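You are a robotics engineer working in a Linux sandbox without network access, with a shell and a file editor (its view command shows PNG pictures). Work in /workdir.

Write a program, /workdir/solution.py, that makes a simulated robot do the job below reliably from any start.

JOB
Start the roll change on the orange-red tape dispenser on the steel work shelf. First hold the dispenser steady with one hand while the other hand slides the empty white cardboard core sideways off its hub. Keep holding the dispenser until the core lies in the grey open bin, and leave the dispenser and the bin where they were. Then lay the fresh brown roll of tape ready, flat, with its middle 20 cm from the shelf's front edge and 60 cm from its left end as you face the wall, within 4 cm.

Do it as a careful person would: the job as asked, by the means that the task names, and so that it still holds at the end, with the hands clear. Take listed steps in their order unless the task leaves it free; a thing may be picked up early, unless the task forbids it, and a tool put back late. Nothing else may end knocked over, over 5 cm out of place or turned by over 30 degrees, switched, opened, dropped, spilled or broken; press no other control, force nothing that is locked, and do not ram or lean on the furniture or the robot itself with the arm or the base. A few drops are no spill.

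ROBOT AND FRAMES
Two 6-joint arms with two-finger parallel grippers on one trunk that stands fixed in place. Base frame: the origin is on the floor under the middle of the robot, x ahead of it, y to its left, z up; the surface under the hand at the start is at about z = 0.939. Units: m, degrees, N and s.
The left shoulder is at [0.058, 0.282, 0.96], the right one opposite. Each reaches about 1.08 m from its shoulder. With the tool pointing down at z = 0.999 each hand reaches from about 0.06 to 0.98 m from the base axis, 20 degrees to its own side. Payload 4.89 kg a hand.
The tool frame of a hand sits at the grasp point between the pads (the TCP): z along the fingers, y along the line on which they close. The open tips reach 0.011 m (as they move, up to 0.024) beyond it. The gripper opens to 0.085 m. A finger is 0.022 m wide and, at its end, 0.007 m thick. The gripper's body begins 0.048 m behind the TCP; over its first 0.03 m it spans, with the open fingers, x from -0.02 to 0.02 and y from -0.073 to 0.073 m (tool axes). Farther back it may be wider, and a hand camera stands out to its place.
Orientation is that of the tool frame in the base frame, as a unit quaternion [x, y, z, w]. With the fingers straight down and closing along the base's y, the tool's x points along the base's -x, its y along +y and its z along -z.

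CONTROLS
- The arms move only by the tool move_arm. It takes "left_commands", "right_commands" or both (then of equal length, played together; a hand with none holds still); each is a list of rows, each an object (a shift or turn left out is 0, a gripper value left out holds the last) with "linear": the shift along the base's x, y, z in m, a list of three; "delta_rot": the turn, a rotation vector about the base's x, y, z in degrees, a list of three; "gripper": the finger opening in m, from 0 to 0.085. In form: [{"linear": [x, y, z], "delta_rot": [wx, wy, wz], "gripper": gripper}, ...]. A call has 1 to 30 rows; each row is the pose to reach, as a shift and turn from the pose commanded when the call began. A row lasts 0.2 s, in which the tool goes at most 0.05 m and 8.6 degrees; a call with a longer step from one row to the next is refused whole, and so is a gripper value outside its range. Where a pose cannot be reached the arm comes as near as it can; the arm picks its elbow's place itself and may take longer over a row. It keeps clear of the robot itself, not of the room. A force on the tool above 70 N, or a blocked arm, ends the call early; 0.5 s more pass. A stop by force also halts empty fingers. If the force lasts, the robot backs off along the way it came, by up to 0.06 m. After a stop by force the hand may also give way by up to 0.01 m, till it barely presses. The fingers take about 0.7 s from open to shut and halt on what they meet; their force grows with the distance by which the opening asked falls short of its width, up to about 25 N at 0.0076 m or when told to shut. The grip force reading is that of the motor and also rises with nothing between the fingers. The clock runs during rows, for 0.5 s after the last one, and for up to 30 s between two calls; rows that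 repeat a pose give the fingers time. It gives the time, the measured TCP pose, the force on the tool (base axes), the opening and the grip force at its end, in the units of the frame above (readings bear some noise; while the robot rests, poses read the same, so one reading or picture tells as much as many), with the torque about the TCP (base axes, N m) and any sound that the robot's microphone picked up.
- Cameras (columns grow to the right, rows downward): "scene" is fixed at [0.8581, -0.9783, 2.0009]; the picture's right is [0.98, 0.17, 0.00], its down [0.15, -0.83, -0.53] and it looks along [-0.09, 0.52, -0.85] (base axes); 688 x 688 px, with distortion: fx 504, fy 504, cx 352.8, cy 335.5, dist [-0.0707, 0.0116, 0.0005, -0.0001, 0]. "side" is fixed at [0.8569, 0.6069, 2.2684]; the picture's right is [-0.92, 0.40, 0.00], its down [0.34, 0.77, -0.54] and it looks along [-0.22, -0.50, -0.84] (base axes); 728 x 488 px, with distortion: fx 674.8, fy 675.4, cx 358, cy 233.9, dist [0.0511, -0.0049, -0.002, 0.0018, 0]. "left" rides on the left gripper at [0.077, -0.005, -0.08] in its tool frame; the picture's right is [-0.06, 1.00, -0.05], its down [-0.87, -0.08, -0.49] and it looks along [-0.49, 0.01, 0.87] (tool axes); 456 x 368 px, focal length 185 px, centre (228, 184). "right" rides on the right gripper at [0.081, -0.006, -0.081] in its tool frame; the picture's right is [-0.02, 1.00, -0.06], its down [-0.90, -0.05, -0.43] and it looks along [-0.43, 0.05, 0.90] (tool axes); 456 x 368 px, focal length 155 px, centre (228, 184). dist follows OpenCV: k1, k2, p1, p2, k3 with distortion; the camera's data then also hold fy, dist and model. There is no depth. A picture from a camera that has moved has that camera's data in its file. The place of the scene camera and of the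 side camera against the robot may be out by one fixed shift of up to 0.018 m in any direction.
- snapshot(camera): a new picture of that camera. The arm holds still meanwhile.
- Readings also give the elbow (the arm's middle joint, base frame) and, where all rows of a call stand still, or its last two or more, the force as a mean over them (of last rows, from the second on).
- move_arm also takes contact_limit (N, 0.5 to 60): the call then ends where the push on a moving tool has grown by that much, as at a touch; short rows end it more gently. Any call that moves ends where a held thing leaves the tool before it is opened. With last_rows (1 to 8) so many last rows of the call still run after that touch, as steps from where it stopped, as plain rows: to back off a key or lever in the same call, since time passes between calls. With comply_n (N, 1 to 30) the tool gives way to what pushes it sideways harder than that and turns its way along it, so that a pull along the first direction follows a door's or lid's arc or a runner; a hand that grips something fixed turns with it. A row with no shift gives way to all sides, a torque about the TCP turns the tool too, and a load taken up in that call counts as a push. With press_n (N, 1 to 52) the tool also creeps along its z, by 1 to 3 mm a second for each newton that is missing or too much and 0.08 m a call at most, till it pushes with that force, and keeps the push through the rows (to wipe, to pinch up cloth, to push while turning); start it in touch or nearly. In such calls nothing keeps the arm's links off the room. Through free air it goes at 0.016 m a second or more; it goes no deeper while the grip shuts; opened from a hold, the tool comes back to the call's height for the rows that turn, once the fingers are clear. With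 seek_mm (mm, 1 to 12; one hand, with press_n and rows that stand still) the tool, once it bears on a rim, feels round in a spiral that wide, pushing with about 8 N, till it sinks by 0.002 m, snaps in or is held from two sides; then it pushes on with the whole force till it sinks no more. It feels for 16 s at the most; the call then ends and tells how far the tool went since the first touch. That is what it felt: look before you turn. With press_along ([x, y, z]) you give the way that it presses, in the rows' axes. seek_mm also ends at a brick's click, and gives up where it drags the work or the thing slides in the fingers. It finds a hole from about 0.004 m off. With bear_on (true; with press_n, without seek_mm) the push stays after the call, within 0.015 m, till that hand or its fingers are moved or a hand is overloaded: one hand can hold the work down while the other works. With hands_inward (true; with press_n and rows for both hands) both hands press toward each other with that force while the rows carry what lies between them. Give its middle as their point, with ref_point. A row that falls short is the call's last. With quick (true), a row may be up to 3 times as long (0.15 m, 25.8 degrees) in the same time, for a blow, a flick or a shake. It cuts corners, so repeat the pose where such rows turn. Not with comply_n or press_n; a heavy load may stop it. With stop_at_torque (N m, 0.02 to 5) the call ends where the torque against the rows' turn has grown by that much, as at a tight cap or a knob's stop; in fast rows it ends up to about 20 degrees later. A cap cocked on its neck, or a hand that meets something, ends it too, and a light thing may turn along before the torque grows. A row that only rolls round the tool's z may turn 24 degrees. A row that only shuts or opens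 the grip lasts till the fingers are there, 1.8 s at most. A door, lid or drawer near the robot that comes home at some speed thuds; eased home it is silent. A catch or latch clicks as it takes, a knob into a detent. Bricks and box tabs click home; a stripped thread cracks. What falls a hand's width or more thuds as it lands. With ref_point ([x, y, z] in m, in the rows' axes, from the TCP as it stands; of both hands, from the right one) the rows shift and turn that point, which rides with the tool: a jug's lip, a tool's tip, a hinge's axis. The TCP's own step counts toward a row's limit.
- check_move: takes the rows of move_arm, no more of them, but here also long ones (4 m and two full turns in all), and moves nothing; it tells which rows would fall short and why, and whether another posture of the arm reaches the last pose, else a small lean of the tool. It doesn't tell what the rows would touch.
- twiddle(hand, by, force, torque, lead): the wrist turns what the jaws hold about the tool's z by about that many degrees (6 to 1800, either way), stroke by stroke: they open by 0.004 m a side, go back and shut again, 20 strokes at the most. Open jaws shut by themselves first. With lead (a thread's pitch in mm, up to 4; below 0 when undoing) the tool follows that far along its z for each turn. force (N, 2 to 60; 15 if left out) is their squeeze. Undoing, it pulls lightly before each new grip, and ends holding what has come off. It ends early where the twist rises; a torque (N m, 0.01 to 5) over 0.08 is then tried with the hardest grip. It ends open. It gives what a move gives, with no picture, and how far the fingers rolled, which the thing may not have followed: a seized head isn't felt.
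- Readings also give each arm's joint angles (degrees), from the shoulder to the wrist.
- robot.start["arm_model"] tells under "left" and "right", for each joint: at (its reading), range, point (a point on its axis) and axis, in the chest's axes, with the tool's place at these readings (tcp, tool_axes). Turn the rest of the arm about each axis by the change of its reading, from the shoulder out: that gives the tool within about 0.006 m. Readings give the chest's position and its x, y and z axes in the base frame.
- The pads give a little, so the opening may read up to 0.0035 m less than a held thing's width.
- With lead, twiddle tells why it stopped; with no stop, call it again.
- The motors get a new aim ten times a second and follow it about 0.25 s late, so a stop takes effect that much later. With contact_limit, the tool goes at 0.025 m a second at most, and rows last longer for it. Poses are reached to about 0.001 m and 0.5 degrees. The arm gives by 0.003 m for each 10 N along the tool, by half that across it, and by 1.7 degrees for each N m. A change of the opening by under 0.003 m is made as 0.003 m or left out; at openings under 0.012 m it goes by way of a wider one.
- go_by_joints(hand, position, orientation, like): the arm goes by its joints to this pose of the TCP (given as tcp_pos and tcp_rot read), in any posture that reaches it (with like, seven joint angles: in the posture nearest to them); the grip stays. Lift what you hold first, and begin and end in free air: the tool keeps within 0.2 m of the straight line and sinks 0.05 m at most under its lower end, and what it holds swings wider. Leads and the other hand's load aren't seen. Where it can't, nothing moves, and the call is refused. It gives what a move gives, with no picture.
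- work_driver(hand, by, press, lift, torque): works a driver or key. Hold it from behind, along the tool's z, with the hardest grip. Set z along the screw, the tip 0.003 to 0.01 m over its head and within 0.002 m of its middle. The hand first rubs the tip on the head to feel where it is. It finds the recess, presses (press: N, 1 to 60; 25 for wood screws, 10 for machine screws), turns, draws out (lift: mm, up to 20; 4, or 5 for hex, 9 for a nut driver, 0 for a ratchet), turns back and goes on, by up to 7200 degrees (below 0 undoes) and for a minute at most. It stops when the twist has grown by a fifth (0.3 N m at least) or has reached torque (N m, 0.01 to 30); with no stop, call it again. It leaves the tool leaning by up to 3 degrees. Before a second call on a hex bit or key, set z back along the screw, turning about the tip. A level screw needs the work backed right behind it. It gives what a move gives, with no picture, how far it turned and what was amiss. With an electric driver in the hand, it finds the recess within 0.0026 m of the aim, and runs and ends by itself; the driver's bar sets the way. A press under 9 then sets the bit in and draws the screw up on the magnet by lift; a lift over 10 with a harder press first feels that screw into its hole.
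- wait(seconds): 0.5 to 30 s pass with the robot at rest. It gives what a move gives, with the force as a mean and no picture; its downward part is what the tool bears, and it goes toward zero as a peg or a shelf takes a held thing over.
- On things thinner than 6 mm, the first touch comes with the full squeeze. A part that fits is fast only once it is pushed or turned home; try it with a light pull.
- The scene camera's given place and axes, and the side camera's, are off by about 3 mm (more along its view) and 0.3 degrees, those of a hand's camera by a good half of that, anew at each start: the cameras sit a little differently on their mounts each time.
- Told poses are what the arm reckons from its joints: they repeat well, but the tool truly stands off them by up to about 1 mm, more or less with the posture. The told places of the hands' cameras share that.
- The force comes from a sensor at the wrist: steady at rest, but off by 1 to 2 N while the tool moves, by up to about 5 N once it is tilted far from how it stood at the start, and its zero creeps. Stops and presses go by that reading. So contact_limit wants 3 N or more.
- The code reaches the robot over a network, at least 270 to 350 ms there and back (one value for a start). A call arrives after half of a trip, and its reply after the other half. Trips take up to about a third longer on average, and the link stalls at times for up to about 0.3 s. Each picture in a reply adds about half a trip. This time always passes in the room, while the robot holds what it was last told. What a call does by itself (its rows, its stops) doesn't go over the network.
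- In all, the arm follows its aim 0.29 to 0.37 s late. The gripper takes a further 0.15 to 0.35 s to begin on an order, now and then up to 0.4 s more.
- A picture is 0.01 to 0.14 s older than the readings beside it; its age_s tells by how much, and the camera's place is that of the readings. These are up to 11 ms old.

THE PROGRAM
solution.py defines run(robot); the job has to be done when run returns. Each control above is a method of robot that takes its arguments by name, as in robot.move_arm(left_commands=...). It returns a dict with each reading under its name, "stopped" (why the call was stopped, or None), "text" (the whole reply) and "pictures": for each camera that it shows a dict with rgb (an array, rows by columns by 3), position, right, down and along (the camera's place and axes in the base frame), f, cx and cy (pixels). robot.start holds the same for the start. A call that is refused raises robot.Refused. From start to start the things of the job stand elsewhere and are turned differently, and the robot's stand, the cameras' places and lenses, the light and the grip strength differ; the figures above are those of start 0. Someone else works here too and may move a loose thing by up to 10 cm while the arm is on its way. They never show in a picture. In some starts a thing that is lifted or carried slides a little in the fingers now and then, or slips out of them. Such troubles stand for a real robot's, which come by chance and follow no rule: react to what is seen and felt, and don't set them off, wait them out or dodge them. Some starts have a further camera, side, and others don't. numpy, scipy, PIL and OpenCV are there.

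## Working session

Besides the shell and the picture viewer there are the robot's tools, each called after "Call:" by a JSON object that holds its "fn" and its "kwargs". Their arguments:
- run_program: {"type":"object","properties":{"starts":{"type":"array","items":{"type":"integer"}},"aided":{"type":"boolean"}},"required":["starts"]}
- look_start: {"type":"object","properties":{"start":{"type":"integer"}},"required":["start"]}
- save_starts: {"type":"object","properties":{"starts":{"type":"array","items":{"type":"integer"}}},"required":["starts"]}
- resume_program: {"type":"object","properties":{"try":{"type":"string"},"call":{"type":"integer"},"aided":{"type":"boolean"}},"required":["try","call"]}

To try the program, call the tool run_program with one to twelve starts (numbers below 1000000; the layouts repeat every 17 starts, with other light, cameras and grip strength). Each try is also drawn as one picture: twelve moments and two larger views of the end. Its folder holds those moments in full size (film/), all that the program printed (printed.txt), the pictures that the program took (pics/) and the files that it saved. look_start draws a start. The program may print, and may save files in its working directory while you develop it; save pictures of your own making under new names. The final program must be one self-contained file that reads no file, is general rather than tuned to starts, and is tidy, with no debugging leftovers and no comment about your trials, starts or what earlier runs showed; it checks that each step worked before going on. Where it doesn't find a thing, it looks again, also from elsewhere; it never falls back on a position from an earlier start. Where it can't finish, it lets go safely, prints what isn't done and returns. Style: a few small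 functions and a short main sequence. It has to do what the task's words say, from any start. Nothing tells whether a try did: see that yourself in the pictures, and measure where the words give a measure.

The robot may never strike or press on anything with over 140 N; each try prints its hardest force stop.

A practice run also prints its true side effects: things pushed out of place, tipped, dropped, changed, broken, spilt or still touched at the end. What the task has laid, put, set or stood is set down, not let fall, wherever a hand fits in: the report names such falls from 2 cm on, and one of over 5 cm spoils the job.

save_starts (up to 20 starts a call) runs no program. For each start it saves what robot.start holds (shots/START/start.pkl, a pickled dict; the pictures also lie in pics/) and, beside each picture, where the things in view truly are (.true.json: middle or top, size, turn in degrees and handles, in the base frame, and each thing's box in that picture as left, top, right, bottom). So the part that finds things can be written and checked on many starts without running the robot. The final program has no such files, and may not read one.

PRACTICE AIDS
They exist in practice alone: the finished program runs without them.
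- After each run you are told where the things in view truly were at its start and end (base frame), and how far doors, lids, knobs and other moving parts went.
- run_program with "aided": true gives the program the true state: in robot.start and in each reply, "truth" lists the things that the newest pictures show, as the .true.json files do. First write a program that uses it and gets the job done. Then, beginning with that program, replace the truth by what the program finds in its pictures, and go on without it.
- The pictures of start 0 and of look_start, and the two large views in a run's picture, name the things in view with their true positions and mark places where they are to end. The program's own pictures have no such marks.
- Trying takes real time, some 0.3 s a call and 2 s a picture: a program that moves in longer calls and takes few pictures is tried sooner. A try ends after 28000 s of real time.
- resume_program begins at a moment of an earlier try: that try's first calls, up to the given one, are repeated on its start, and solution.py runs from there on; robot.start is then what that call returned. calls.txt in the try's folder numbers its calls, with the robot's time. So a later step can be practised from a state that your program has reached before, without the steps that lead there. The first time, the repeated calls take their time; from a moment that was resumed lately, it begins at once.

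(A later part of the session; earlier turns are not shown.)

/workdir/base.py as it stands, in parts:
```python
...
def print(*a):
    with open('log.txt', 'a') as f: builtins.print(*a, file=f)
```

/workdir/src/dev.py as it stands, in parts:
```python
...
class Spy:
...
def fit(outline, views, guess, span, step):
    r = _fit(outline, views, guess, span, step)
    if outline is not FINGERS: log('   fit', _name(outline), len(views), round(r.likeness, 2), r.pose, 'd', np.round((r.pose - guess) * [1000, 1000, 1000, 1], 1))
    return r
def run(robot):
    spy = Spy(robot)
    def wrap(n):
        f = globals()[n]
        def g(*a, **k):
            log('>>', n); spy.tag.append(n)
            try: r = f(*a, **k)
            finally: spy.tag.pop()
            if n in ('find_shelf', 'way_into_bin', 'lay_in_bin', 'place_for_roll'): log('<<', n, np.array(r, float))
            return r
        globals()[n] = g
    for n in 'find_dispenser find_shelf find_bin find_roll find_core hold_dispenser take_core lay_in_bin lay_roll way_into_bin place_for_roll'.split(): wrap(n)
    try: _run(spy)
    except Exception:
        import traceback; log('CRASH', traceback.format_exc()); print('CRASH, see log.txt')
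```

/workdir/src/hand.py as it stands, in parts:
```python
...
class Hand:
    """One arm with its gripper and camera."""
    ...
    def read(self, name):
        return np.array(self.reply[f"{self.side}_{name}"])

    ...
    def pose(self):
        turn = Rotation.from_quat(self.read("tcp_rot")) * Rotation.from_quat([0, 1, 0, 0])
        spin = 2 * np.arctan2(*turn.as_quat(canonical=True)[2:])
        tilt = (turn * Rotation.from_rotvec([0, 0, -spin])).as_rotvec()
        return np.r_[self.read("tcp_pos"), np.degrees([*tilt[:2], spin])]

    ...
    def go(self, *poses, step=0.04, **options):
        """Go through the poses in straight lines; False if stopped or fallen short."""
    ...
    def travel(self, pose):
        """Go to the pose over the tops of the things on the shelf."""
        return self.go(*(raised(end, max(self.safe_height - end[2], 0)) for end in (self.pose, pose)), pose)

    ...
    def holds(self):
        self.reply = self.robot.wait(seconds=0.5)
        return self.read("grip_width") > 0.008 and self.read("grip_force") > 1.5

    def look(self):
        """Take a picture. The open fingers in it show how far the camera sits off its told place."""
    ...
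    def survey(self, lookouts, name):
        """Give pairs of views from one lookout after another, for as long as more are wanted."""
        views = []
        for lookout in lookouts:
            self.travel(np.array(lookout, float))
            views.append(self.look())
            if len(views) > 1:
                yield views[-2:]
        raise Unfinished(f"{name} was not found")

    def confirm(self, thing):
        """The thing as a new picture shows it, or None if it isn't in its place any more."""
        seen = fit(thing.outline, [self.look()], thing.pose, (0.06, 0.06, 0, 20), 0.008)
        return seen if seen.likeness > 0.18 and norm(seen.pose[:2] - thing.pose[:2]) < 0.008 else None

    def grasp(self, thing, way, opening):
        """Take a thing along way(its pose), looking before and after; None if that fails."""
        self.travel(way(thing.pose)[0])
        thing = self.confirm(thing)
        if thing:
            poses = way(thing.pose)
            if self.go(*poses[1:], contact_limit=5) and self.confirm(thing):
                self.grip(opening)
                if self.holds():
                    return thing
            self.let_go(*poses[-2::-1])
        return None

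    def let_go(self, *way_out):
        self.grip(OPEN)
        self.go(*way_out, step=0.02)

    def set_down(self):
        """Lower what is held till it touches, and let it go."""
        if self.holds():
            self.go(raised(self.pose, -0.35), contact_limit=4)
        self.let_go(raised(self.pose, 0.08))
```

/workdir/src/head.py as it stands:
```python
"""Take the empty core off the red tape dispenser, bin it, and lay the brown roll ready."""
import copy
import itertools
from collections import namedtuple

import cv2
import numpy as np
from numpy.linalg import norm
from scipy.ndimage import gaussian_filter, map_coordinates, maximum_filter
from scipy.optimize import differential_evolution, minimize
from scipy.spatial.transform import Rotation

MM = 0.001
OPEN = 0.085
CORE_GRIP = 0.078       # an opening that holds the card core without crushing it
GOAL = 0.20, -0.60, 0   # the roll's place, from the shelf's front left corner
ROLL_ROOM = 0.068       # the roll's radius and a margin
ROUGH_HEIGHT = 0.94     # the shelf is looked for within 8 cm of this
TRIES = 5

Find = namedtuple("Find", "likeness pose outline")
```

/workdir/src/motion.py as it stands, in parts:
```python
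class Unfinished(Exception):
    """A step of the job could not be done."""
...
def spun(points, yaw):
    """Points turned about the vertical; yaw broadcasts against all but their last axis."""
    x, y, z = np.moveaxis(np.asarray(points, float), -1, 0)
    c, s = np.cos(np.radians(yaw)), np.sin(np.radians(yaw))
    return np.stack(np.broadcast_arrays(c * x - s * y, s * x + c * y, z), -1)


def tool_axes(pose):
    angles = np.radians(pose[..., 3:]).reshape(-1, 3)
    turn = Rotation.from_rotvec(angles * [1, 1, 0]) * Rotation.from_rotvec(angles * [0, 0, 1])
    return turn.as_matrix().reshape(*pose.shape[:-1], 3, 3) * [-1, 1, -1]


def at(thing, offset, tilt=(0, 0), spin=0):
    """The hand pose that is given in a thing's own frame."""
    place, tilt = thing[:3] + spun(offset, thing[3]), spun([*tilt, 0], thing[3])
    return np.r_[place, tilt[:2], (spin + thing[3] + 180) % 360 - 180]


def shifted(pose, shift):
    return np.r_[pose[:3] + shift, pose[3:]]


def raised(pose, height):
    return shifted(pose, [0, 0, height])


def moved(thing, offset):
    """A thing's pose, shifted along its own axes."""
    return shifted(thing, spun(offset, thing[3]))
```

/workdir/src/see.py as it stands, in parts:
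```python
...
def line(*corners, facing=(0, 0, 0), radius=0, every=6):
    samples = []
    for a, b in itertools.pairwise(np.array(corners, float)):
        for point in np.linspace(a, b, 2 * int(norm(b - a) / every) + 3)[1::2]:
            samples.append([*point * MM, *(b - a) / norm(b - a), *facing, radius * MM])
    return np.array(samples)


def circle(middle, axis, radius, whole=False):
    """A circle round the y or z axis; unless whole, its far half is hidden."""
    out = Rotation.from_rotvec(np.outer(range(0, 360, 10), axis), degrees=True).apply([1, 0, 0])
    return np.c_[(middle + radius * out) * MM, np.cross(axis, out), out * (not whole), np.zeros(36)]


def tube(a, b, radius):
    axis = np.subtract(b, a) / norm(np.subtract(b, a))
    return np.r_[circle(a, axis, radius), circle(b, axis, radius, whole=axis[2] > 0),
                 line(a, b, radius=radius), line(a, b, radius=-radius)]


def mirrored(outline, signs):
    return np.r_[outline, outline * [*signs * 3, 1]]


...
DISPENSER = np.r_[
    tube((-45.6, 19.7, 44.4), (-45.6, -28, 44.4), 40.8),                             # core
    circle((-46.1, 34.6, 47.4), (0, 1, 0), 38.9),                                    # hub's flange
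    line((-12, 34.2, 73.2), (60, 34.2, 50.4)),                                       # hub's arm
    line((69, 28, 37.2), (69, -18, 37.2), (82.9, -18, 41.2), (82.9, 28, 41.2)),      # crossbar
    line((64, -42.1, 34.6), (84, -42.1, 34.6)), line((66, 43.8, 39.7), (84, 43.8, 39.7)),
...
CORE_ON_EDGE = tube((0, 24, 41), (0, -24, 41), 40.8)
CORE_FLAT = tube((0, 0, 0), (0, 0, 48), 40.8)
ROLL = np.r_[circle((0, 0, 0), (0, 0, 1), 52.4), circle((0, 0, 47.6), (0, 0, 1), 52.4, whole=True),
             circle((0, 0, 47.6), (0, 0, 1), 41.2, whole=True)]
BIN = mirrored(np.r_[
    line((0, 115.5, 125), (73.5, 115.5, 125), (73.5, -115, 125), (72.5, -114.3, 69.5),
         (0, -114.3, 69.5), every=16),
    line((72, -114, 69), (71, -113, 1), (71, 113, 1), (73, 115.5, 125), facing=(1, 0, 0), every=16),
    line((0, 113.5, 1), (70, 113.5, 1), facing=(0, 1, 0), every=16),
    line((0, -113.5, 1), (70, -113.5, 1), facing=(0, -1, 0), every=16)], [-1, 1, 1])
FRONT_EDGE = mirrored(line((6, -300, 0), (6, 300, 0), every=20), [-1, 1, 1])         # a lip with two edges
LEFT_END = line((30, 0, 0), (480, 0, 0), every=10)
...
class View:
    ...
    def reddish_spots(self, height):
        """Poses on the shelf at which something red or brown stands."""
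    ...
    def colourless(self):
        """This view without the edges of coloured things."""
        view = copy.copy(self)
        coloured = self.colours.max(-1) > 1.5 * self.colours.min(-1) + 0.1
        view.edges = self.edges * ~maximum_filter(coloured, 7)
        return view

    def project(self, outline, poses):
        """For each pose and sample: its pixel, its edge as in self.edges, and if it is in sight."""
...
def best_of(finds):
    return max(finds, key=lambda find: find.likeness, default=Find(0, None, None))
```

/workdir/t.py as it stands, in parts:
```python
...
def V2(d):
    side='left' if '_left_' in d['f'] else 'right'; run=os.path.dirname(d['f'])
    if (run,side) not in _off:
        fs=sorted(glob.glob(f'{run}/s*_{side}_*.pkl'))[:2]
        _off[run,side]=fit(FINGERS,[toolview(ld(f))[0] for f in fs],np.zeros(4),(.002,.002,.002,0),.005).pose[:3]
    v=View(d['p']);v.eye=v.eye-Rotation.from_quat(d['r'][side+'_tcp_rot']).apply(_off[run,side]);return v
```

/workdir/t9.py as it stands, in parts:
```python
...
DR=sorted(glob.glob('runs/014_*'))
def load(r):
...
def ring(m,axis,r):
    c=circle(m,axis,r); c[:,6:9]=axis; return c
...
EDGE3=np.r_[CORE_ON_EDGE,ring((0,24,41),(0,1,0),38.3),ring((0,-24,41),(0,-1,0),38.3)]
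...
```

View /workdir/v/a.png

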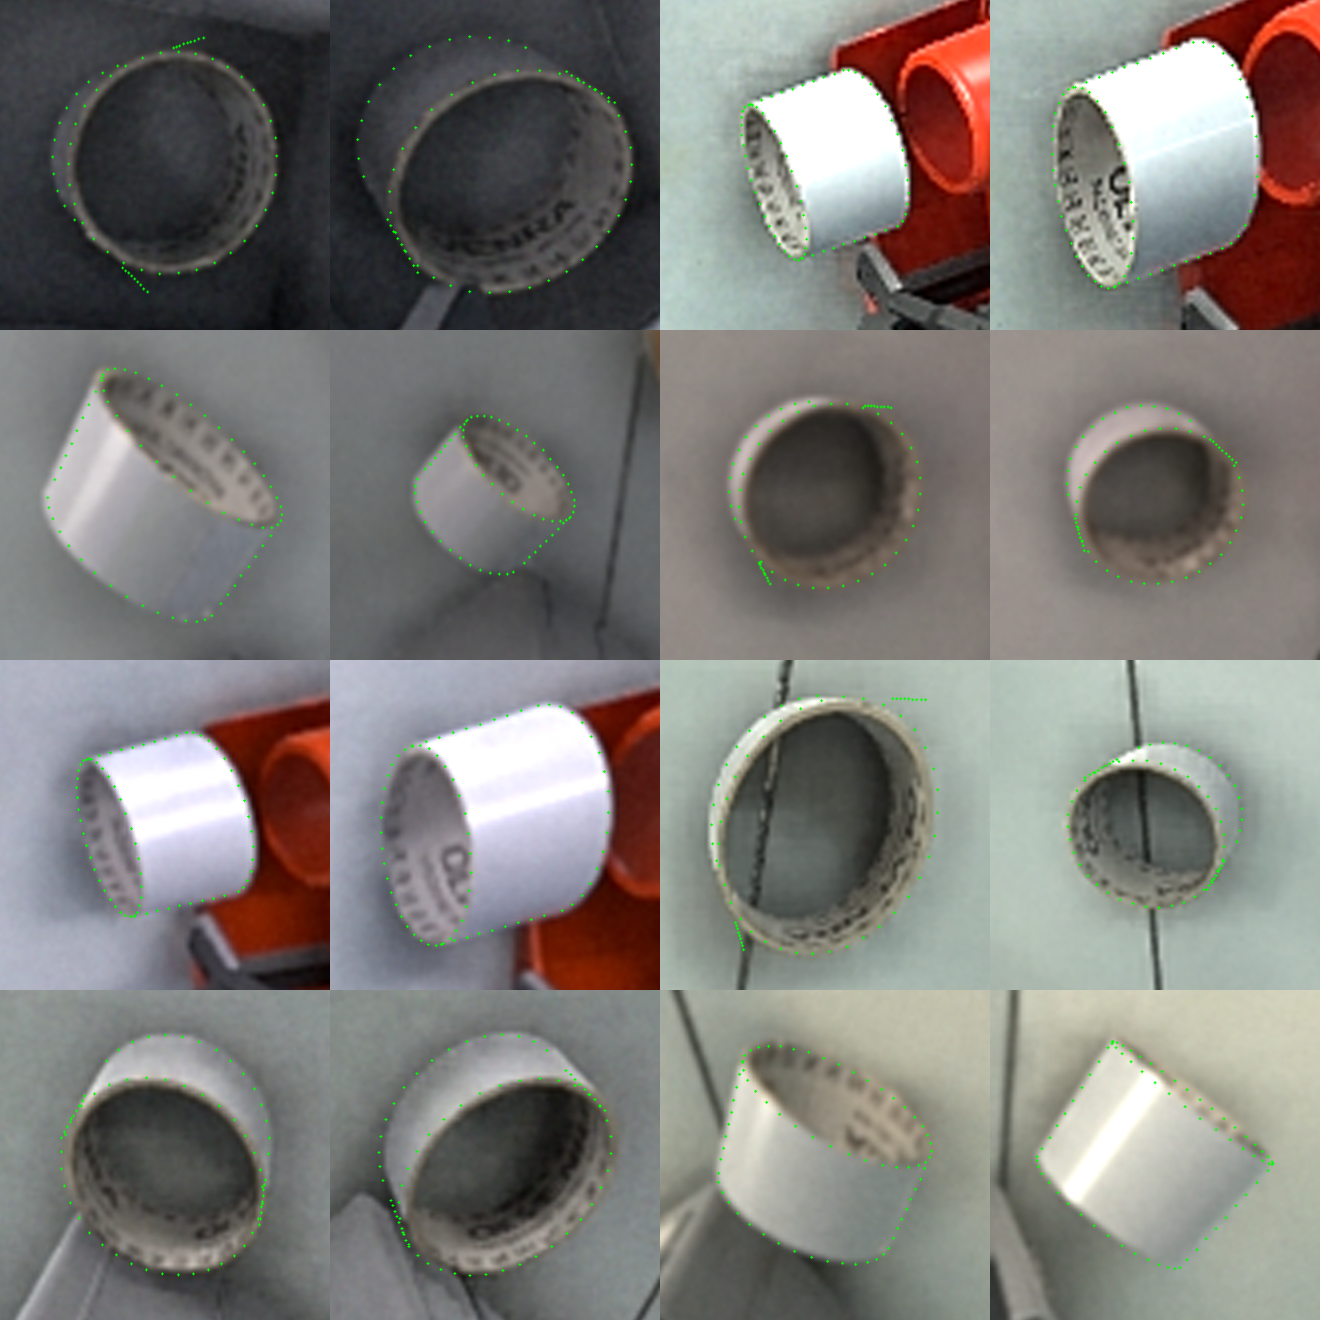

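```bash
cd /workdir; cat > t10.py <<'E'
exec(open('t9.py').read())
def inner(m,axis,r):
    c=circle(m,axis,r); c[:,6:9]*=-1; return c
FLAT3=np.r_[circle((0,0,0),(0,0,1),40.8),ring((0,0,48),(0,0,1),41.2),ring((0,0,48),(0,0,1),38)]
def blank(v,T,flat):
    v=copy.copy(v); px,_,_=v.project((CORE_FLAT if flat else CORE_ON_EDGE)[:72],T[None])
    m=np.zeros(v.edges.shape,np.uint8)
    if abs(px).max()<3000: cv2.fillConvexPoly(m,cv2.convexHull(np.c_[px[0].real,px[0].imag].astype(np.int32)),1)
    v.edges=v.edges*~maximum_filter(m>0,7); return v
SETS=[(0,1),(0,1,2),(3,4),(1,2,4),(0,1,2,3,4,5)]
def job(r):
    ds,F,flat,T,tilt=load(r); vs=[V2(d) for d in ds]; out=f'{r[-3:]} flat {flat}'
    for S in SETS:
        out+=f'\n  {str(S):20}'; t=time.time()
        for bl in 0,1:
            w=[blank(vs[i],T,flat) if bl else vs[i] for i in S]; g=moved(F['shelf'],(.33,-.7,0))
            for o,ww,yaw,st in (EDGE3,w,90,.01),(FLAT3,[v.colourless() for v in w],0,.006):
                f=fit(o,ww,g,(.3,.4,0,yaw),st); out+=f" {'E' if yaw else 'F'} {f.likeness:.2f} {norm(f.pose[:2]-T[:2])*1000:4.0f}"
            out+=' |'
        out+=f' {(time.time()-t)/2:.0f}s'
    return out
if 't10' in sys.argv[0]:
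    with Pool(2) as p: print(*p.map(job,DR),sep='\n')
E
python t10.py
```

```text
119 flat True
  (0, 1)               E 0.38  263 F 0.17   85 | E 0.38  263 F 0.16   86 | 4s
  (0, 1, 2)            E 0.28  508 F 0.13   82 | E 0.28  508 F 0.12  355 | 5s
  (3, 4)               E 0.16  462 F 0.19    8 | E 0.16  462 F 0.16  402 | 4s
  (1, 2, 4)            E 0.28   87 F 0.13  437 | E 0.25  455 F 0.13  437 | 5s
  (0, 1, 2, 3, 4, 5)   E 0.17  451 F 0.13    8 | E 0.17  451 F 0.12  355 | 9s
120 flat False
  (0, 1)               E 0.48    1 F 0.15  381 | E 0.34  300 F 0.15  381 | 4s
  (0, 1, 2)            E 0.47    1 F 0.11   19 | E 0.24   81 F 0.11  491 | 5s
  (3, 4)               E 0.18  386 F 0.13  374 | E 0.18  386 F 0.13  374 | 4s
  (1, 2, 4)            E 0.19   10 F 0.12   18 | E 0.16  292 F 0.11  271 | 5s
  (0, 1, 2, 3, 4, 5)   E 0.31    1 F 0.11   13 | E 0.14  379 F 0.11  271 | 9s
121 flat False
  (0, 1)               E 0.37  437 F 0.13  194 | E 0.37  437 F 0.13  194 | 4s
  (0, 1, 2)            E 0.31  526 F 0.11  195 | E 0.31  526 F 0.11  195 | 6s
  (3, 4)               E 0.42    2 F 0.15  179 | E 0.26  278 F 0.15  179 | 3s
  (1, 2, 4)            E 0.41    2 F 0.14    8 | E 0.27  278 F 0.12  275 | 5s
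  (0, 1, 2, 3, 4, 5)   E 0.35    2 F 0.10    8 | E 0.23  272 F 0.09  234 | 11s
122 flat True
  (0, 1)               E 0.42  232 F 0.39    1 | E 0.42  232 F 0.20  548 | 4s
  (0, 1, 2)            E 0.32  188 F 0.38    1 | E 0.32  188 F 0.17  548 | 6s
  (3, 4)               E 0.20  450 F 0.22   32 | E 0.20  450 F 0.21   32 | 4s
  (1, 2, 4)            E 0.24  426 F 0.37    2 | E 0.24  426 F 0.15  379 | 5s
  (0, 1, 2, 3, 4, 5)   E 0.16  433 F 0.39    1 | E 0.16  433 F 0.13   16 | 10s
123 flat False
  (0, 1)               E 0.49    2 F 0.17  525 | E 0.38  370 F 0.17  525 | 4s
  (0, 1, 2)            E 0.46    2 F 0.14  524 | E 0.27   91 F 0.14  524 | 5s
  (3, 4)               E 0.30  583 F 0.17  599 | E 0.30  583 F 0.17  599 | 4s
  (1, 2, 4)            E 0.27  373 F 0.15    6 | E 0.27  373 F 0.13  549 | 5s
  (0, 1, 2, 3, 4, 5)   E 0.25    2 F 0.12  548 | E 0.18  679 F 0.12  548 | 9s
124 flat True
  (0, 1)               E 0.34  265 F 0.40    2 | E 0.34  265 F 0.16  238 | 4s
  (0, 1, 2)            E 0.29  407 F 0.41    2 | E 0.29  407 F 0.13  239 | 6s
  (3, 4)               E 0.25  289 F 0.37    2 | E 0.25  289 F 0.15  345 | 4s
  (1, 2, 4)            E 0.23  294 F 0.41    2 | E 0.23  294 F 0.15  255 | 5s
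  (0, 1, 2, 3, 4, 5)   E 0.17  295 F 0.39    2 | E 0.17  295 F 0.12  239 | 9s
125 flat True
  (0, 1)               E 0.32  135 F 0.27    3 | E 0.32  135 F 0.14  541 | 3s
  (0, 1, 2)            E 0.27  593 F 0.32    2 | E 0.27  593 F 0.10  263 | 5s
  (3, 4)               E 0.20  241 F 0.42    1 | E 0.20  241 F 0.16  238 | 3s
  (1, 2, 4)            E 0.24  194 F 0.44    1 | E 0.24  194 F 0.13  564 | 5s
  (0, 1, 2, 3, 4, 5)   E 0.18  192 F 0.36    2 | E 0.19  189 F 0.08  474 | 9s
126 flat False
  (0, 1)               E 0.43    1 F 0.22   14 | E 0.38  129 F 0.17  298 | 4s
  (0, 1, 2)            E 0.41    1 F 0.16   15 | E 0.32  405 F 0.15  312 | 5s
  (3, 4)               E 0.38    2 F 0.17    9 | E 0.22  255 F 0.14  369 | 3s
  (1, 2, 4)            E 0.38    1 F 0.20  311 | E 0.26  425 F 0.20  311 | 5s
  (0, 1, 2, 3, 4, 5)   E 0.40    1 F 0.13  312 | E 0.19  194 F 0.13  312 | 9s
```

```bash
cd /workdir; cat > t11.py <<'E'
exec(open('t10.py').read())
def cham(m,axis,r,k=3):
    c=circle(m,axis,r); c[:,6:9]+=k*np.array(axis); return c
EDGE4=np.r_[mirrored(np.r_[circle((0,24,41),(0,1,0),40.8)[::2],cham((0,24,41),(0,1,0),40)[1::2]],[1,-1,1]),line((0,24,41),(0,-24,41),radius=40.8,every=4),line((0,24,41),(0,-24,41),radius=-40.8,every=4)]
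SETS=[(0,1),(1,2),(3,4),(0,1,2),(1,2,4)]
def job(r):
    ds,F,flat,T,tilt=load(r); vs=[V2(d) for d in ds]; out=f'{r[-3:]} flat {flat} bin {err(F["bin"],F["shelf"])[:2].round()}'
    for S in SETS:
        out+=f'\n  {str(S):10}'; t=time.time()
        for o in EDGE4,CORE_ON_EDGE:
          for bl in (0,1)[flat:]:
            w=[blank(vs[i],T,flat) if bl else vs[i] for i in S]; g=moved(F['shelf'],(.33,-.7,0))
            f=fit(o,w,g,(.3,.4,0,90),.01); out+=f" {f.likeness:.2f} "+(str(err(f.pose,F['shelf'])[[0,1,3]].astype(int)) if bl else f"{norm(f.pose[:2]-T[:2])*1000:4.0f}")
          out+=' |'
    return out
if 't11' in sys.argv[0]:
    with Pool(2) as p: print(*p.map(job,DR),sep='\n')
E
python t11.py
```

```text
119 flat True bin [ 513. -650.]
  (0, 1)     0.27 [ 158 -350   -1] | 0.36 [ 157 -351    5] |
  (1, 2)     0.36 [  371 -1105    38] | 0.27 [  370 -1103    38] |
  (3, 4)     0.19 [  358 -1086    -3] | 0.22 [ 577 -708  -55] |
  (0, 1, 2)  0.26 [ 157 -350    7] | 0.34 [ 157 -351    5] |
  (1, 2, 4)  0.27 [  373 -1103    29] | 0.25 [  353 -1069    31] |
120 flat False bin [ 524. -744.]
  (0, 1)     0.50    1 0.26 [ 138 -390   26] | 0.55    1 0.33 [ 147 -383   23] |
  (1, 2)     0.29   51 0.23 [ 102 -744   -2] | 0.31   50 0.23 [  274 -1076    72] |
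  (3, 4)     0.20  392 0.20 [ 485 -693  -96] | 0.23  387 0.23 [ 486 -684  -19] |
  (0, 1, 2)  0.50    1 0.25 [ 135 -391   23] | 0.54    1 0.33 [ 147 -383   23] |
  (1, 2, 4)  0.50    0 0.21 [ 101 -744    1] | 0.22   15 0.21 [ 102 -744   -2] |
121 flat False bin [ 586. -782.]
  (0, 1)     0.32  525 0.32 [ 147 -355    7] | 0.41  526 0.41 [ 147 -354    9] |
  (1, 2)     0.38    2 0.31 [  409 -1106    54] | 0.40    2 0.28 [ 146 -354    7] |
  (3, 4)     0.31  274 0.31 [  390 -1107    16] | 0.45    2 0.26 [  391 -1052    83] |
  (0, 1, 2)  0.32  525 0.32 [ 147 -355    7] | 0.39  526 0.39 [ 147 -354    8] |
  (1, 2, 4)  0.41    2 0.30 [  396 -1105    25] | 0.43    2 0.25 [  390 -1109    18] |
122 flat True bin [ 520. -841.]
  (0, 1)     0.36 [ 130 -371   17] | 0.43 [ 138 -368   11] |
  (1, 2)     0.33 [ 133 -366    7] | 0.33 [ 134 -368    7] |
  (3, 4)     0.25 [ 420 -867   -5] | 0.23 [ 627 -764   41] |
  (0, 1, 2)  0.36 [ 130 -371   17] | 0.42 [ 138 -368   11] |
  (1, 2, 4)  0.25 [ 118 -980   -3] | 0.28 [ 126 -943   13] |
123 flat False bin [ 390. -850.]
  (0, 1)     0.52    2 0.30 [  282 -1100    17] | 0.56    2 0.38 [ 153 -355   19] |
  (1, 2)     0.46    2 0.35 [  287 -1098     5] | 0.45    3 0.31 [ 149 -357   14] |
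  (3, 4)     0.24  626 0.24 [  377 -1034    28] | 0.26  619 0.26 [  374 -1028    29] |
  (0, 1, 2)  0.49    2 0.29 [ 145 -360   23] | 0.54    2 0.36 [ 153 -354   13] |
  (1, 2, 4)  0.33    2 0.29 [  292 -1100    13] | 0.27  642 0.27 [  279 -1077    39] |
124 flat True bin [ 567. -911.]
  (0, 1)     0.33 [  176 -1026     5] | 0.30 [  177 -1026     9] |
  (1, 2)     0.28 [  160 -1002   -14] | 0.26 [ 164 -990  -17] |
  (3, 4)     0.18 [  641 -1086    10] | 0.18 [  640 -1085    13] |
  (0, 1, 2)  0.30 [ 134 -354   15] | 0.29 [ 133 -353   18] |
  (1, 2, 4)  0.25 [ 163 -988  -12] | 0.21 [ 164 -990  -17] |
125 flat True bin [ 542. -871.]
  (0, 1)     0.32 [ 143 -329   -2] | 0.35 [ 143 -334   -2] |
  (1, 2)     0.25 [  320 -1056    18] | 0.26 [  341 -1059    36] |
  (3, 4)     0.24 [  319 -1049    22] | 0.20 [  321 -1028   -12] |
  (0, 1, 2)  0.28 [ 143 -334   -2] | 0.29 [ 143 -335   -3] |
  (1, 2, 4)  0.26 [  318 -1050    14] | 0.24 [ 195 -811    0] |
126 flat False bin [ 518. -766.]
  (0, 1)     0.40    0 0.33 [  240 -1094    18] | 0.46    1 0.41 [ 141 -354   22] |
  (1, 2)     0.33  407 0.33 [ 136 -355   18] | 0.33  407 0.33 [ 136 -354   15] |
  (3, 4)     0.45    1 0.21 [ 553 -688  -57] | 0.46    1 0.20 [ 550 -690  -52] |
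  (0, 1, 2)  0.38    0 0.32 [ 133 -360   27] | 0.41    0 0.39 [ 141 -354   22] |
  (1, 2, 4)  0.41    1 0.34 [  235 -1095    -6] | 0.42    1 0.26 [  235 -1075    10] |
```

```bash
cd /workdir; cat > t12.py <<'E'
exec(open('t11.py').read())
def cl(v):
    w=copy.copy(v); lo,hi=v.colours.min(-1),v.colours.max(-1)
    w.edges=v.edges*(~maximum_filter(hi>1.5*lo+0.1,7)|maximum_filter(lo>1.15,5)); return w
SETS=[(0,1),(1,2),(3,4),(0,1,2),(1,2,4),(3,4,5)]
def job(r):
    ds,F,flat,T,tilt=load(r); vs=[cl(V2(d)) for d in ds]; out=f'{r[-3:]} flat {flat} bin {err(F["bin"],F["shelf"])[:2].round()}'
    for S in SETS:
        out+=f'\n  {str(S):10}'; t=time.time()
        for o in EDGE4,CORE_ON_EDGE:
          for bl in (0,1)[flat:]:
            w=[blank(vs[i],T,flat) if bl else vs[i] for i in S]; g=moved(F['shelf'],(.33,-.7,0))
            f=fit(o,w,g,(.3,.4,0,90),.008); out+=f" {f.likeness:.2f} "+((str(err(f.pose,F['shelf'])[[0,1,3]].astype(int)) if f.likeness>.26 else '') if bl else f"{norm(f.pose[:2]-T[:2])*1000:4.0f}")
          out+=' |'
    return out
if 't12' in sys.argv[0]:
    with Pool(2) as p: print(*p.map(job,DR),sep='\n')
E
python t12.py
```

```text
119 flat True bin [ 513. -650.]
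  (0, 1)     0.25  | 0.26  |
  (1, 2)     0.21  | 0.21  |
  (3, 4)     0.18  | 0.22  |
  (0, 1, 2)  0.18  | 0.18  |
  (1, 2, 4)  0.20  | 0.15  |
  (3, 4, 5)  0.16  | 0.17  |
120 flat False bin [ 524. -744.]
  (0, 1)     0.42    1 0.27 [ 514 -694  -93] | 0.31   15 0.27 [ 501 -693   86] |
  (1, 2)     0.39    1 0.21  | 0.41    1 0.19  |
  (3, 4)     0.20  392 0.20  | 0.23  387 0.23  |
  (0, 1, 2)  0.40    1 0.18  | 0.43    1 0.19  |
  (1, 2, 4)  0.39    1 0.15  | 0.36    1 0.14  |
  (3, 4, 5)  0.18  387 0.18  | 0.18  799 0.18  |
121 flat False bin [ 586. -782.]
  (0, 1)     0.29    4 0.23  | 0.25    4 0.25  |
  (1, 2)     0.38    2 0.24  | 0.40    2 0.22  |
  (3, 4)     0.43    2 0.26 [ 562 -716  -46] | 0.45    2 0.24  |
  (0, 1, 2)  0.32    2 0.21  | 0.32    2 0.19  |
  (1, 2, 4)  0.41    2 0.23  | 0.43    2 0.22  |
  (3, 4, 5)  0.45    2 0.20  | 0.45    2 0.20  |
122 flat True bin [ 520. -841.]
  (0, 1)     0.25  | 0.28 [ 467 -803  -21] |
  (1, 2)     0.23  | 0.25  |
  (3, 4)     0.25  | 0.23  |
  (0, 1, 2)  0.20  | 0.20  |
  (1, 2, 4)  0.20  | 0.20  |
  (3, 4, 5)  0.22  | 0.18  |
123 flat False bin [ 390. -850.]
  (0, 1)     0.28  376 0.28 [ 542 -423   24] | 0.31  376 0.31 [ 542 -423   25] |
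  (1, 2)     0.40    2 0.20  | 0.23    9 0.22  |
  (3, 4)     0.26  617 0.26 [  373 -1026    28] | 0.26  613 0.26  |
  (0, 1, 2)  0.43    2 0.20  | 0.31    9 0.20  |
  (1, 2, 4)  0.20  609 0.20  | 0.20  611 0.20  |
  (3, 4, 5)  0.19  620 0.19  | 0.18  619 0.18  |
124 flat True bin [ 567. -911.]
  (0, 1)     0.24  | 0.26 [ 542 -428   24] |
  (1, 2)     0.24  | 0.24  |
  (3, 4)     0.21  | 0.18  |
  (0, 1, 2)  0.21  | 0.20  |
  (1, 2, 4)  0.22  | 0.20  |
  (3, 4, 5)  0.17  | 0.18  |
125 flat True bin [ 542. -871.]
  (0, 1)     0.26  | 0.23  |
  (1, 2)     0.24  | 0.25  |
  (3, 4)     0.20  | 0.19  |
  (0, 1, 2)  0.19  | 0.19  |
  (1, 2, 4)  0.18  | 0.18  |
  (3, 4, 5)  0.17  | 0.18  |
126 flat False bin [ 518. -766.]
  (0, 1)     0.40    0 0.25  | 0.46    1 0.25  |
  (1, 2)     0.36    0 0.24  | 0.39    1 0.23  |
  (3, 4)     0.45    1 0.21  | 0.46    1 0.20  |
  (0, 1, 2)  0.38    1 0.20  | 0.41    0 0.21  |
  (1, 2, 4)  0.41    1 0.18  | 0.42    1 0.19  |
  (3, 4, 5)  0.45    0 0.18  | 0.45    0 0.17  |
```

```bash
cd /workdir; mkdir -p old && cp -r src old/src_014; python - <<'E'
import re
def sub(p,a,b):
    s=open(p).read(); assert a in s,(p,a); open(p,'w').write(s.replace(a,b))
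sub('src/head.py','from collections import namedtuple\n','from collections import namedtuple\nfrom types import SimpleNamespace\n')
sub('src/see.py','''CORE_FLAT = tube((0, 0, 0), (0, 0, 48), 40.8)
ROLL = np.r_[circle((0, 0, 0), (0, 0, 1), 52.4), circle((0, 0, 47.6), (0, 0, 1), 52.4, whole=True),
             circle((0, 0, 47.6), (0, 0, 1), 41.2, whole=True)]
''','''CORE_FLAT = flat_ring(41, 38)
ROLL = flat_ring(52.4, 41.2)
''')
sub('src/see.py','''    return np.r_[circle(a, axis, radius), circle(b, axis, radius, whole=axis[2] > 0),
                 line(a, b, radius=radius), line(a, b, radius=-radius)]
''','''    return np.r_[circle(a, axis, radius), circle(b, axis, radius),
                 line(a, b, radius=radius), line(a, b, radius=-radius)]


def flat_ring(outer, inner):
    top, up = (0, 0, 47.6), (0, 0, 1)
    return np.r_[circle((0, 0, 0), up, outer), circle(top, up, outer, True), circle(top, up, inner, True)]
''')
sub('src/see.py','''        """This view without the edges of coloured things."""
        view = copy.copy(self)
        coloured = self.colours.max(-1) > 1.5 * self.colours.min(-1) + 0.1
        view.edges = self.edges * ~maximum_filter(coloured, 7)
''','''        """This view without the edges of coloured things, save where they border on white."""
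        view, least = copy.copy(self), self.colours.min(-1)
        coloured, white = self.colours.max(-1) > 1.5 * least + 0.1, least > 1.15
        view.edges = self.edges * (~maximum_filter(coloured, 7) | maximum_filter(white, 5))
''')
s=open('src/motion.py').read()
s+='''

def apart(a, b):
    return norm(a[:2] - b[:2])


def points_of(thing):
    return thing.pose[:3] + spun(thing.outline[:, :3], thing.pose[3])
'''
open('src/motion.py','w').write(s)
sub('src/hand.py','''"""Give pairs of views from one lookout after another, for as long as more are wanted."""''','''"""Give the last two or three views at one lookout after another, while more are wanted."""''')
sub('src/hand.py','yield views[-2:]','yield views[-3:]')
s=open('src/hand.py').read()
a=s.index('    def confirm'); b=s.index('    def let_go')
s=s[:a]+'''    def confirm(self, thing):
        """The thing as a new picture shows it, or None if it isn't in its place any more."""
        seen = fit(thing.outline, [self.look()], thing.pose, (0.06, 0.06, 0, 0), 0.006)
        return seen if seen.likeness > 0.18 and apart(seen.pose, thing.pose) < 0.008 else None

    def grasp(self, thing, way, opening):
        """Go along the way and grip the thing, looking at both ends of it; None if that fails."""
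        seen = self.confirm(thing) if self.travel(way[0]) else None
        if seen:
            way = [shifted(pose, (seen.pose - thing.pose)[:3]) for pose in way]
            if self.go(*way[1:], contact_limit=5) and self.confirm(seen):
                self.grip(opening)
                if self.holds():
                    return seen
            self.let_go(*way[-2::-1])
        return None

'''+s[b:]
open('src/hand.py','w').write(s)
E
cat > src/plan.py <<'E'


# ---------------------------------------------------------------- finding room for the right hand

SHOULDER = np.array([0.06, -0.42, 0.96])
BIN_HALF, BIN_HEIGHT, BIN_FLOOR = np.array([0.072, 0.111]), 0.125, 0.004

# Balls (x, y, z, radius; tool frame) round the fingers, the body, the camera and the plug box.
HAND_BALLS = MM * np.array(
    [(0, side * y, z, r) for side in (-1, 1)
     for y, z, r in [(47, 0, 12), (58, -35, 15), (62, -50, 15), (58, -70, 17), (50, -88, 17)]]
    + [(0, 0, z, 41) for z in range(-105, -230, -30)] + [(0, 0, -242, 58)]
    + [(85, 0, -95, 25), (57, 0, -117, 14)]
    + [(-45, y, z, 16) for y in (-9, 9) for z in (-92, -115)])


def carried(points, poses):
    """Where points of the tool frame are at each of the hand's poses."""
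    return poses[..., None, :3] + points[:, :3] @ tool_axes(poses).swapaxes(-1, -2)


def overreach(poses):
    """How far poses lie beyond what the arm's elbow and wrist allow; 0 if within."""
    axes = tool_axes(poses)
    wrist = poses[..., :3] - 0.242 * axes[..., 2] - SHOULDER
    x, y = wrist[..., 0], wrist[..., 1]
    across = spun([0, 1, 0], np.degrees(np.arctan2(y, x) - np.arcsin(0.133 / np.hypot(x, y))))
    ahead = np.cross(axes[..., 2], across)
    stretch = norm(wrist - 0.1 * ahead / norm(ahead, axis=-1, keepdims=True) - 0.133 * across, axis=-1)
    roll = np.arctan2((across * axes[..., 0]).sum(-1), (across * axes[..., 1]).sum(-1))
    twist = np.maximum(np.degrees(abs(roll)) - 165, -155 - poses[..., 5])
    return np.maximum(stretch - 0.811, 0) + MM * np.maximum(twist, 0)


def depth_in_bin(points, bin_):
    """How far points lie inside the bin's walls, seen from above; below 0 outside them."""
    beyond = abs(spun(points[..., :3] - bin_.pose[:3], -bin_.pose[3])[..., :2]) - BIN_HALF
    return -np.minimum(beyond.max(-1), 0) - norm(np.maximum(beyond, 0), axis=-1)


def height_over_bin(points, bin_):
    return np.maximum(points[..., 2] - bin_.pose[2] - BIN_HEIGHT, 0)


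def room_by_bin(poses, bin_):
    """How far the hand keeps off the bin's sides, and off a wall that may stand right behind it."""
    balls = carried(HAND_BALLS, poses)
    to_wall = points_of(bin_)[:, 0].max() + 0.012 - balls[..., 0]
    to_sides = np.hypot(depth_in_bin(balls, bin_), height_over_bin(balls, bin_))
    return (np.minimum(to_sides, to_wall) - HAND_BALLS[:, 3]).min(-1)


def way_into_bin(bin_, rims):
    """The hand poses over and in the bin that leave most room; rims: the held core, tool frame."""
    def ends(q, gap):
        down = np.c_[bin_.pose[:3] + spun(q[:3].T, bin_.pose[3]), q[3:6].T]
        down[:, 2] += BIN_FLOOR + gap - (tool_axes(down)[:, 2] @ rims.T).min(1)
        return down + np.c_[q[6:8].T, np.full(len(down), 0.15), q[8:].T, np.zeros(len(down))], down

    def tightness(q, gap):
        path = np.linspace(*ends(q, gap), 6)
        core = carried(rims, path)
        inside, above = depth_in_bin(core, bin_), height_over_bin(core, bin_)
        room = np.where(above > 0, np.hypot(np.maximum(inside, 0), above), inside).min(-1)
        return (3 * overreach(path) - np.minimum(room, room_by_bin(path, bin_)).clip(max=0.02)).max(0)

    place, tilt = [(-0.045, 0.045), (-0.085, 0.085), (0, 0)], [(-15, 45), (-55, 25)]
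    slant = [(-0.1, 0.1), (-0.1, 0.1), (-20, 20), (-20, 20)]
    for gap in 0, 0.02, 0.04:   # the core stays off the floor only where the hand doesn't fit in
        best = min((differential_evolution(tightness, [*place, *tilt, spin, *slant], (gap,), popsize=8,
                                           maxiter=120, seed=0, polish=False, vectorized=True,
                                           updating="deferred")
                    for spin in itertools.pairwise(range(-155, 161, 45))), key=lambda result: result.fun)
        if best.fun < -0.004:
            return np.concatenate(ends(best.x[:, None], gap))
    raise Unfinished("the hand can't reach into the bin")


def way_to_loose_core(core, scene):
    """The way to a grip across a core on the shelf that leaves most room."""
    flat = core.outline is CORE_FLAT
    yaws, rolls = (range(0, 360, 15), [0]) if flat else ((0, 180), (0, -15, 15, -30, 30))
    offset = (0, -0.004, 0.03) if flat else (0, -0.008, 0.041)
    grips = [at(core.pose + [0, 0, 0, yaw], offset, (lean, roll), -90 + lean * roll / 115)
             for roll in rolls for lean in (30, 15, 45) for yaw in yaws]
    ways = np.array([[shifted(grip, -back * tool_axes(grip)[:, 2]) for back in (0.1, 0.05, 0)] for grip in grips])
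    things = np.r_[points_of(scene.dispenser), points_of(scene.roll)]
    others = np.r_[carried(HAND_BALLS, scene.holding_hand.pose), things]
    gaps = norm(carried(HAND_BALLS, ways)[..., None, :] - others, axis=-1) - HAND_BALLS[:, 3:]
    gaps[..., :len(HAND_BALLS)] -= HAND_BALLS[:, 3]
    room = np.minimum(gaps.min((-1, -2)), room_by_bin(ways, scene.bin)).clip(max=0.025)
    return ways[(room - 3 * overreach(ways)).min(-1).argmax()]
E
cat > src/job.py <<'E'


# ---------------------------------------------------------------- finding the things
# The shelf's pose is that of its front left corner.

LEFT_LOOKOUTS = [(0.60, 0.30, 1.17, 15, 15, 0), (0.52, 0.22, 1.26, 0, 0, 0), (0.62, 0.14, 1.24, 0, 0, 0),
                 (0.52, 0.30, 1.22, 20, 0, 0), (0.66, 0.26, 1.30, 10, 0, 0)]
HUB = -0.0456, -0.0042, 0.0035   # the foot of the core on its hub, in the dispenser's frame


def lookouts_over(shelf, *places):
    """Hand poses over these places; far from the front edge the hand leans to reach them."""
    return [at(shelf, (x, y, 0.29), (0, -15 if x > 0.3 else 0)) for x, y in places]


def find_dispenser(hand):
    for views in hand.survey(LEFT_LOOKOUTS, "the red dispenser with its core"):
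        found = best_of(fit(DISPENSER, views, spot, (0.05, 0.04, 0.08, 60), 0.012)
                        for spot in views[-1].reddish_spots(ROUGH_HEIGHT))
        if found.likeness > 0.33:
            return found


def find_shelf(hand, height):
    for views in hand.survey(LEFT_LOOKOUTS, "the shelf's front left corner"):
        front = fit(FRONT_EDGE, views, np.r_[0.4, 0.15, height, 0], (0.2, 0, 0, 15), 0.006)
        along = spun([0, 1, 0], front.pose[3])
        end = fit(LEFT_END, views, shifted(front.pose, 0.48 * along), (0, 0.3, 0, 0), 0.005)
        if front.likeness > 0.3 and end.likeness > 0.22:
            return shifted(front.pose, (end.pose - front.pose)[:3] @ along * along)


def find_bin(hand, shelf):
    lookouts = lookouts_over(shelf, (0.35, -0.74), (0.32, -0.98), (0.42, -0.85), (0.22, -0.8), (0.38, -1.1))
    for views in hand.survey(lookouts, "the grey bin"):
        found = fit(BIN, views, moved(shelf, (0.4, -0.8, 0)), (0.26, 0.36, 0, 180), 0.016)
        if found.likeness > 0.23:
            return found


def find_roll(hand, shelf):
    lookouts = lookouts_over(shelf, (0.2, -0.9), (0.17, -0.72), (0.3, -0.65), (0.3, -1.0), (0.1, -1.0))
    for views in hand.survey(lookouts, "the brown roll, lying flat,"):
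        found = best_of(fit(ROLL, views, spot, (0.04, 0.04, 0, 0), 0.005)
                        for spot in views[-1].reddish_spots(shelf[2]))
        if found.likeness > 0.4:
            return found


def fit_core(views, guess, span):
    """The best match for a loose core, on its edge or flat."""
    views = [view.colourless() for view in views]
    rough = fit(CORE_ON_EDGE, views, guess, (span, span, 0, 90), 0.008)
    return best_of([fit(CORE_ON_EDGE, views, rough.pose, (0.02, 0.02, 0, 90), 0.004),
                    fit(CORE_FLAT, views, guess, (span, span, 0, 0), 0.005)])


def core_in_bin(hand, bin_):
    x, y, _ = bin_.pose[:3] - SHOULDER
    facing, views = np.r_[bin_.pose[:3], np.degrees(np.arctan2(y, x))], []
    for spin in -90, -140:
        hand.travel(at(facing, (0, 0, 0.2), (0, -38), spin))
        views.append(hand.look())
    core = fit_core(views, raised(bin_.pose, BIN_FLOOR), 0.08)
    return core.likeness > 0.27 and depth_in_bin(core.pose, bin_) > 0.015


def find_core(hand, scene):
    """A core that got away: still on the hub, or loose on the shelf."""
    seat = moved(scene.dispenser.pose, HUB)
    hand.travel(way_to_hub(seat)[0])
    found = fit(CORE_ON_EDGE, [hand.look()], moved(seat, (0, -0.025, 0)), (0.02, 0.03, 0, 10), 0.005)
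    if found.likeness > 0.4 and apart(found.pose, seat) < HUB_LENGTH:
        return found
    lookouts = lookouts_over(scene.shelf, (0.12, -0.62), (0.25, -0.62), (0.2, -0.8), (0.35, -0.8),
                             (0.35, -0.64), (0.42, -0.85), (0.35, -1.0), (0.15, -1.0))
    for views in hand.survey(lookouts, "the core"):
        if len(views) > 2:
            found = fit_core(views, np.r_[views[1].eye[:2] + [0.12, 0], scene.shelf[2:]], 0.33)
            if found.likeness > 0.29:
                return found


# ---------------------------------------------------------------- the steps

HUB_LENGTH = 0.055


def way_to_base(dispenser):
    """Astride the dispenser's base, leaning away from the core."""
    hold = at(dispenser, (0.034, 0, 0.0265), (0, 23.5))
    return [raised(hold, 0.09), raised(hold, 0.06), hold]


def way_to_hub(core):
    """Astride the core from its open side, under the other hand's camera."""
    return [at(core, (0, y, z), (35, 0), -90) for y, z in [(-0.076, 0.087), (-0.011, 0.075), (-0.011, 0.04)]]


def way_off_hub(grip, dispenser):
    """Up with the hub's arm till the core clears the base's side wall, then sideways."""
    return [shifted(grip, spun([0.001, y, 0.011], dispenser[3])) for y in (0, -0.07)]


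def way_to_roll(roll):
    """Astride the roll's wall on the near side."""
    return [at(roll * [1, 1, 1, 0], (-0.0455, 0, z), spin=-90) for z in (0.13, 0.08, 0.036)]


def hold_dispenser(hand, scene):
    for _ in range(TRIES):
        held = hand.grasp(scene.dispenser, way_to_base(scene.dispenser.pose), 0)
        scene.dispenser = held or find_dispenser(hand)
        if held:
            return
    raise Unfinished("the dispenser could not be gripped")


def take_core(hand, core, scene):
    """Slide the core off the hub, or pick it up; gives its rims in the tool frame, or None."""
    on_hub = apart(core.pose, moved(scene.dispenser.pose, HUB)) < HUB_LENGTH
    way = way_to_hub(core.pose) if on_hub else way_to_loose_core(core, scene)
    core = hand.grasp(core, way, CORE_GRIP)
    if core:
        grip = hand.pose
        way_out = way_off_hub(grip, scene.dispenser.pose) if on_hub else way[:1]
        if all(hand.go(pose, step=0.005, contact_limit=6) for pose in way_out):
            return (points_of(core)[:72:3] - grip[:3]) @ tool_axes(grip)
        hand.let_go(way[0])
    return None


def lay_in_bin(hand, rims, scene):
    """Set the held core down on the bin's floor; False if it gets lost on the way."""
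    unmoved = False
    for _ in range(TRIES):
        over, down = way_into_bin(scene.bin, rims)
        if hand.travel(over) and (unmoved or hand.confirm(scene.bin)) and hand.holds():
            hand.go(down + 0.06 * (down - over), contact_limit=3)
            if hand.pose[2] < down[2] + 0.02 and hand.holds():
                hand.let_go(over)
                return True
            hand.go(over, step=0.02)
        if not hand.holds():
            hand.grip(OPEN)
            return False
        before, scene.bin = scene.bin, find_bin(hand, scene.shelf)
        unmoved = apart(before.pose, scene.bin.pose) < 0.006
    raise Unfinished("the core could not be lowered into the bin")


def bin_core(hand, scene):
    core = Find(1, moved(scene.dispenser.pose, HUB), CORE_ON_EDGE)
    for _ in range(TRIES):
        rims = take_core(hand, core, scene)
        if rims is not None:
            laid = lay_in_bin(hand, rims, scene)
            if core_in_bin(hand, scene.bin) or laid:
                return
        core = find_core(hand, scene)
    raise Unfinished("the core could not be taken to the bin")


def place_for_roll(scene):
    """The asked place, or one within 2.5 cm of it that keeps the roll off the bin."""
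    goal = moved(scene.shelf, GOAL)
    places = [moved(goal, spun([size, 0, 0], angle)) for size in (0, 0.012, 0.025) for angle in range(0, 360, 30)]
    return min(places, key=lambda place: max(depth_in_bin(place, scene.bin), -ROLL_ROOM))


def lay_roll(hand, scene):
    roll, place = scene.roll, place_for_roll(scene)
    for _ in range(TRIES):
        if hand.grasp(roll, way_to_roll(roll.pose), 0):
            blocked = depth_in_bin(np.linspace(roll.pose, place), scene.bin).max() > 0.008 - ROLL_ROOM
            lift = 0.02 + blocked * (BIN_HEIGHT + 0.01)
            hand.go(raised(hand.pose, lift), raised(way_to_roll(place)[-1], lift), step=0.02)
            hand.set_down()
        roll = find_roll(hand, scene.shelf)
        if apart(roll.pose, moved(scene.shelf, GOAL)) < 0.03:
            return
    raise Unfinished("the roll is not at its place")


def look_round(left, right):
    dispenser = find_dispenser(left)
    shelf = find_shelf(left, dispenser.pose[2])
    left.safe_height = right.safe_height = shelf[2] + 0.21
    return SimpleNamespace(dispenser=dispenser, shelf=shelf, bin=find_bin(right, shelf),
                           roll=find_roll(right, shelf), holding_hand=left)


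def run(robot):
    left, right = Hand(robot, "left"), Hand(robot, "right")
    undone = ["the core is not in the bin", "the fresh roll is not laid ready"]
    try:
        scene = look_round(left, right)
        hold_dispenser(left, scene)
        bin_core(right, scene)
        undone.pop(0)
        left.let_go(raised(left.pose, 0.09))
        left.travel(at(scene.shelf, (0.12, -0.33, 0.3)))
        lay_roll(right, scene)
        print("Done: the core lies in the bin and the fresh roll is ready.")
    except (Unfinished, robot.Refused) as trouble:
        print(f"Not done: {' and '.join(undone)}, because {trouble}.")
        for hand in right, left:
            hand.set_down()
E
sed -i "s/'lay_in_bin', 'place_for_roll')/'lay_in_bin', 'place_for_roll', 'core_in_bin', 'way_to_loose_core')/; s/way_into_bin place_for_roll'/way_into_bin place_for_roll core_in_bin way_to_loose_core'/" src/dev.py
bash build.sh dev
cat > t13.py <<'E'
exec(open('t9.py').read())
# closing axis must stay square to the core's axis
for lean in 15,30,45:
    for roll in 15,-30:
        A=tool_axes(at(np.zeros(4),(0,0,0),(lean,roll),-90+lean*roll/115));B=tool_axes(at(np.zeros(4),(0,0,0),(lean,roll),-90-lean*roll/115)); print(lean,roll,np.degrees(A[1,1]).round(1),np.degrees(B[1,1]).round(1))
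for r in DR[1:]:
    ds,F,flat,T,tilt=load(r)
    sc=SimpleNamespace(dispenser=Find(1,F['disp'],DISPENSER),bin=Find(1,F['bin'],BIN),roll=Find(1,np.r_[.55,-.2,.94,0],ROLL),holding_hand=SimpleNamespace(pose=at(F['disp'],(0.034,0,0.0265),(0,23.5))))
    c=Find(1,T,CORE_FLAT if flat else CORE_ON_EDGE); w=way_to_loose_core(c,sc); g=w[-1]
    t=time.time(); o=way_into_bin(sc.bin,(points_of(c)[:72:3]-g[:3])@tool_axes(g))
    print(r[-3:],flat,T,g,overreach(w).max(),room_by_bin(w,sc.bin).min().round(3),o[1],(room_by_bin(np.linspace(*o),sc.bin).min()*1000).round(),round(time.time()-t))
E
python t13.py
```

```text
15 15 3.8 0.1
15 -30 -7.6 -0.0
30 15 7.2 0.4
30 -30 -14.2 -0.7
45 15 9.7 1.4
45 -30 -19.0 -2.4
120 False [ 0.57  0.21  0.94 23.  ] [  0.57   0.2    0.98  33.48  -2.09 -70.91] 0.0 0.235 [   0.95   -0.03    0.99   -2.7   -26.23 -143.77] 14.0 3
121 False [ 0.76 -0.23  0.95 54.  ] [  0.76  -0.22   0.99 -17.63 -24.27 144.  ] 0.0 0.061 [  0.99  -0.16   1.    20.52 -16.57 -89.72] 15.0 3
122 True [  0.59   0.17   0.93 -42.  ] [   0.59    0.17    0.96   26.73  -13.62 -117.  ] 0.0 0.229 [ 0.93 -0.14  0.99  7.88 -6.16 83.3 ] 15.0 2
123 False [ 0.58  0.14  0.93 16.  ] [  0.59   0.13   0.97  28.84   8.27 -74.  ] 0.0 0.198 [  0.79  -0.27   0.98   9.66  10.87 -12.3 ] 14.0 2
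124 True [  0.69  -0.11   0.93 -36.  ] [   0.69   -0.11    0.96   24.27  -17.63 -126.  ] 0.0 0.171 [  0.95  -0.29   0.99  -6.02  -6.99 -44.3 ] 15.0 3
125 True [ 0.84 -0.24  0.95  6.62] [  0.83  -0.24   0.98 -27.94 -35.28 141.62] 0.0 0.034 [  0.97  -0.22   1.01   7.65 -12.55 -33.91] 16.0 3
126 False [   0.78   -0.08    0.94 -121.  ] [  0.77  -0.08   0.99 -15.45 -25.72 149.  ] 0.0 0.038 [  0.94  -0.16   1.     0.62 -13.29 158.33] 15.0 3
```

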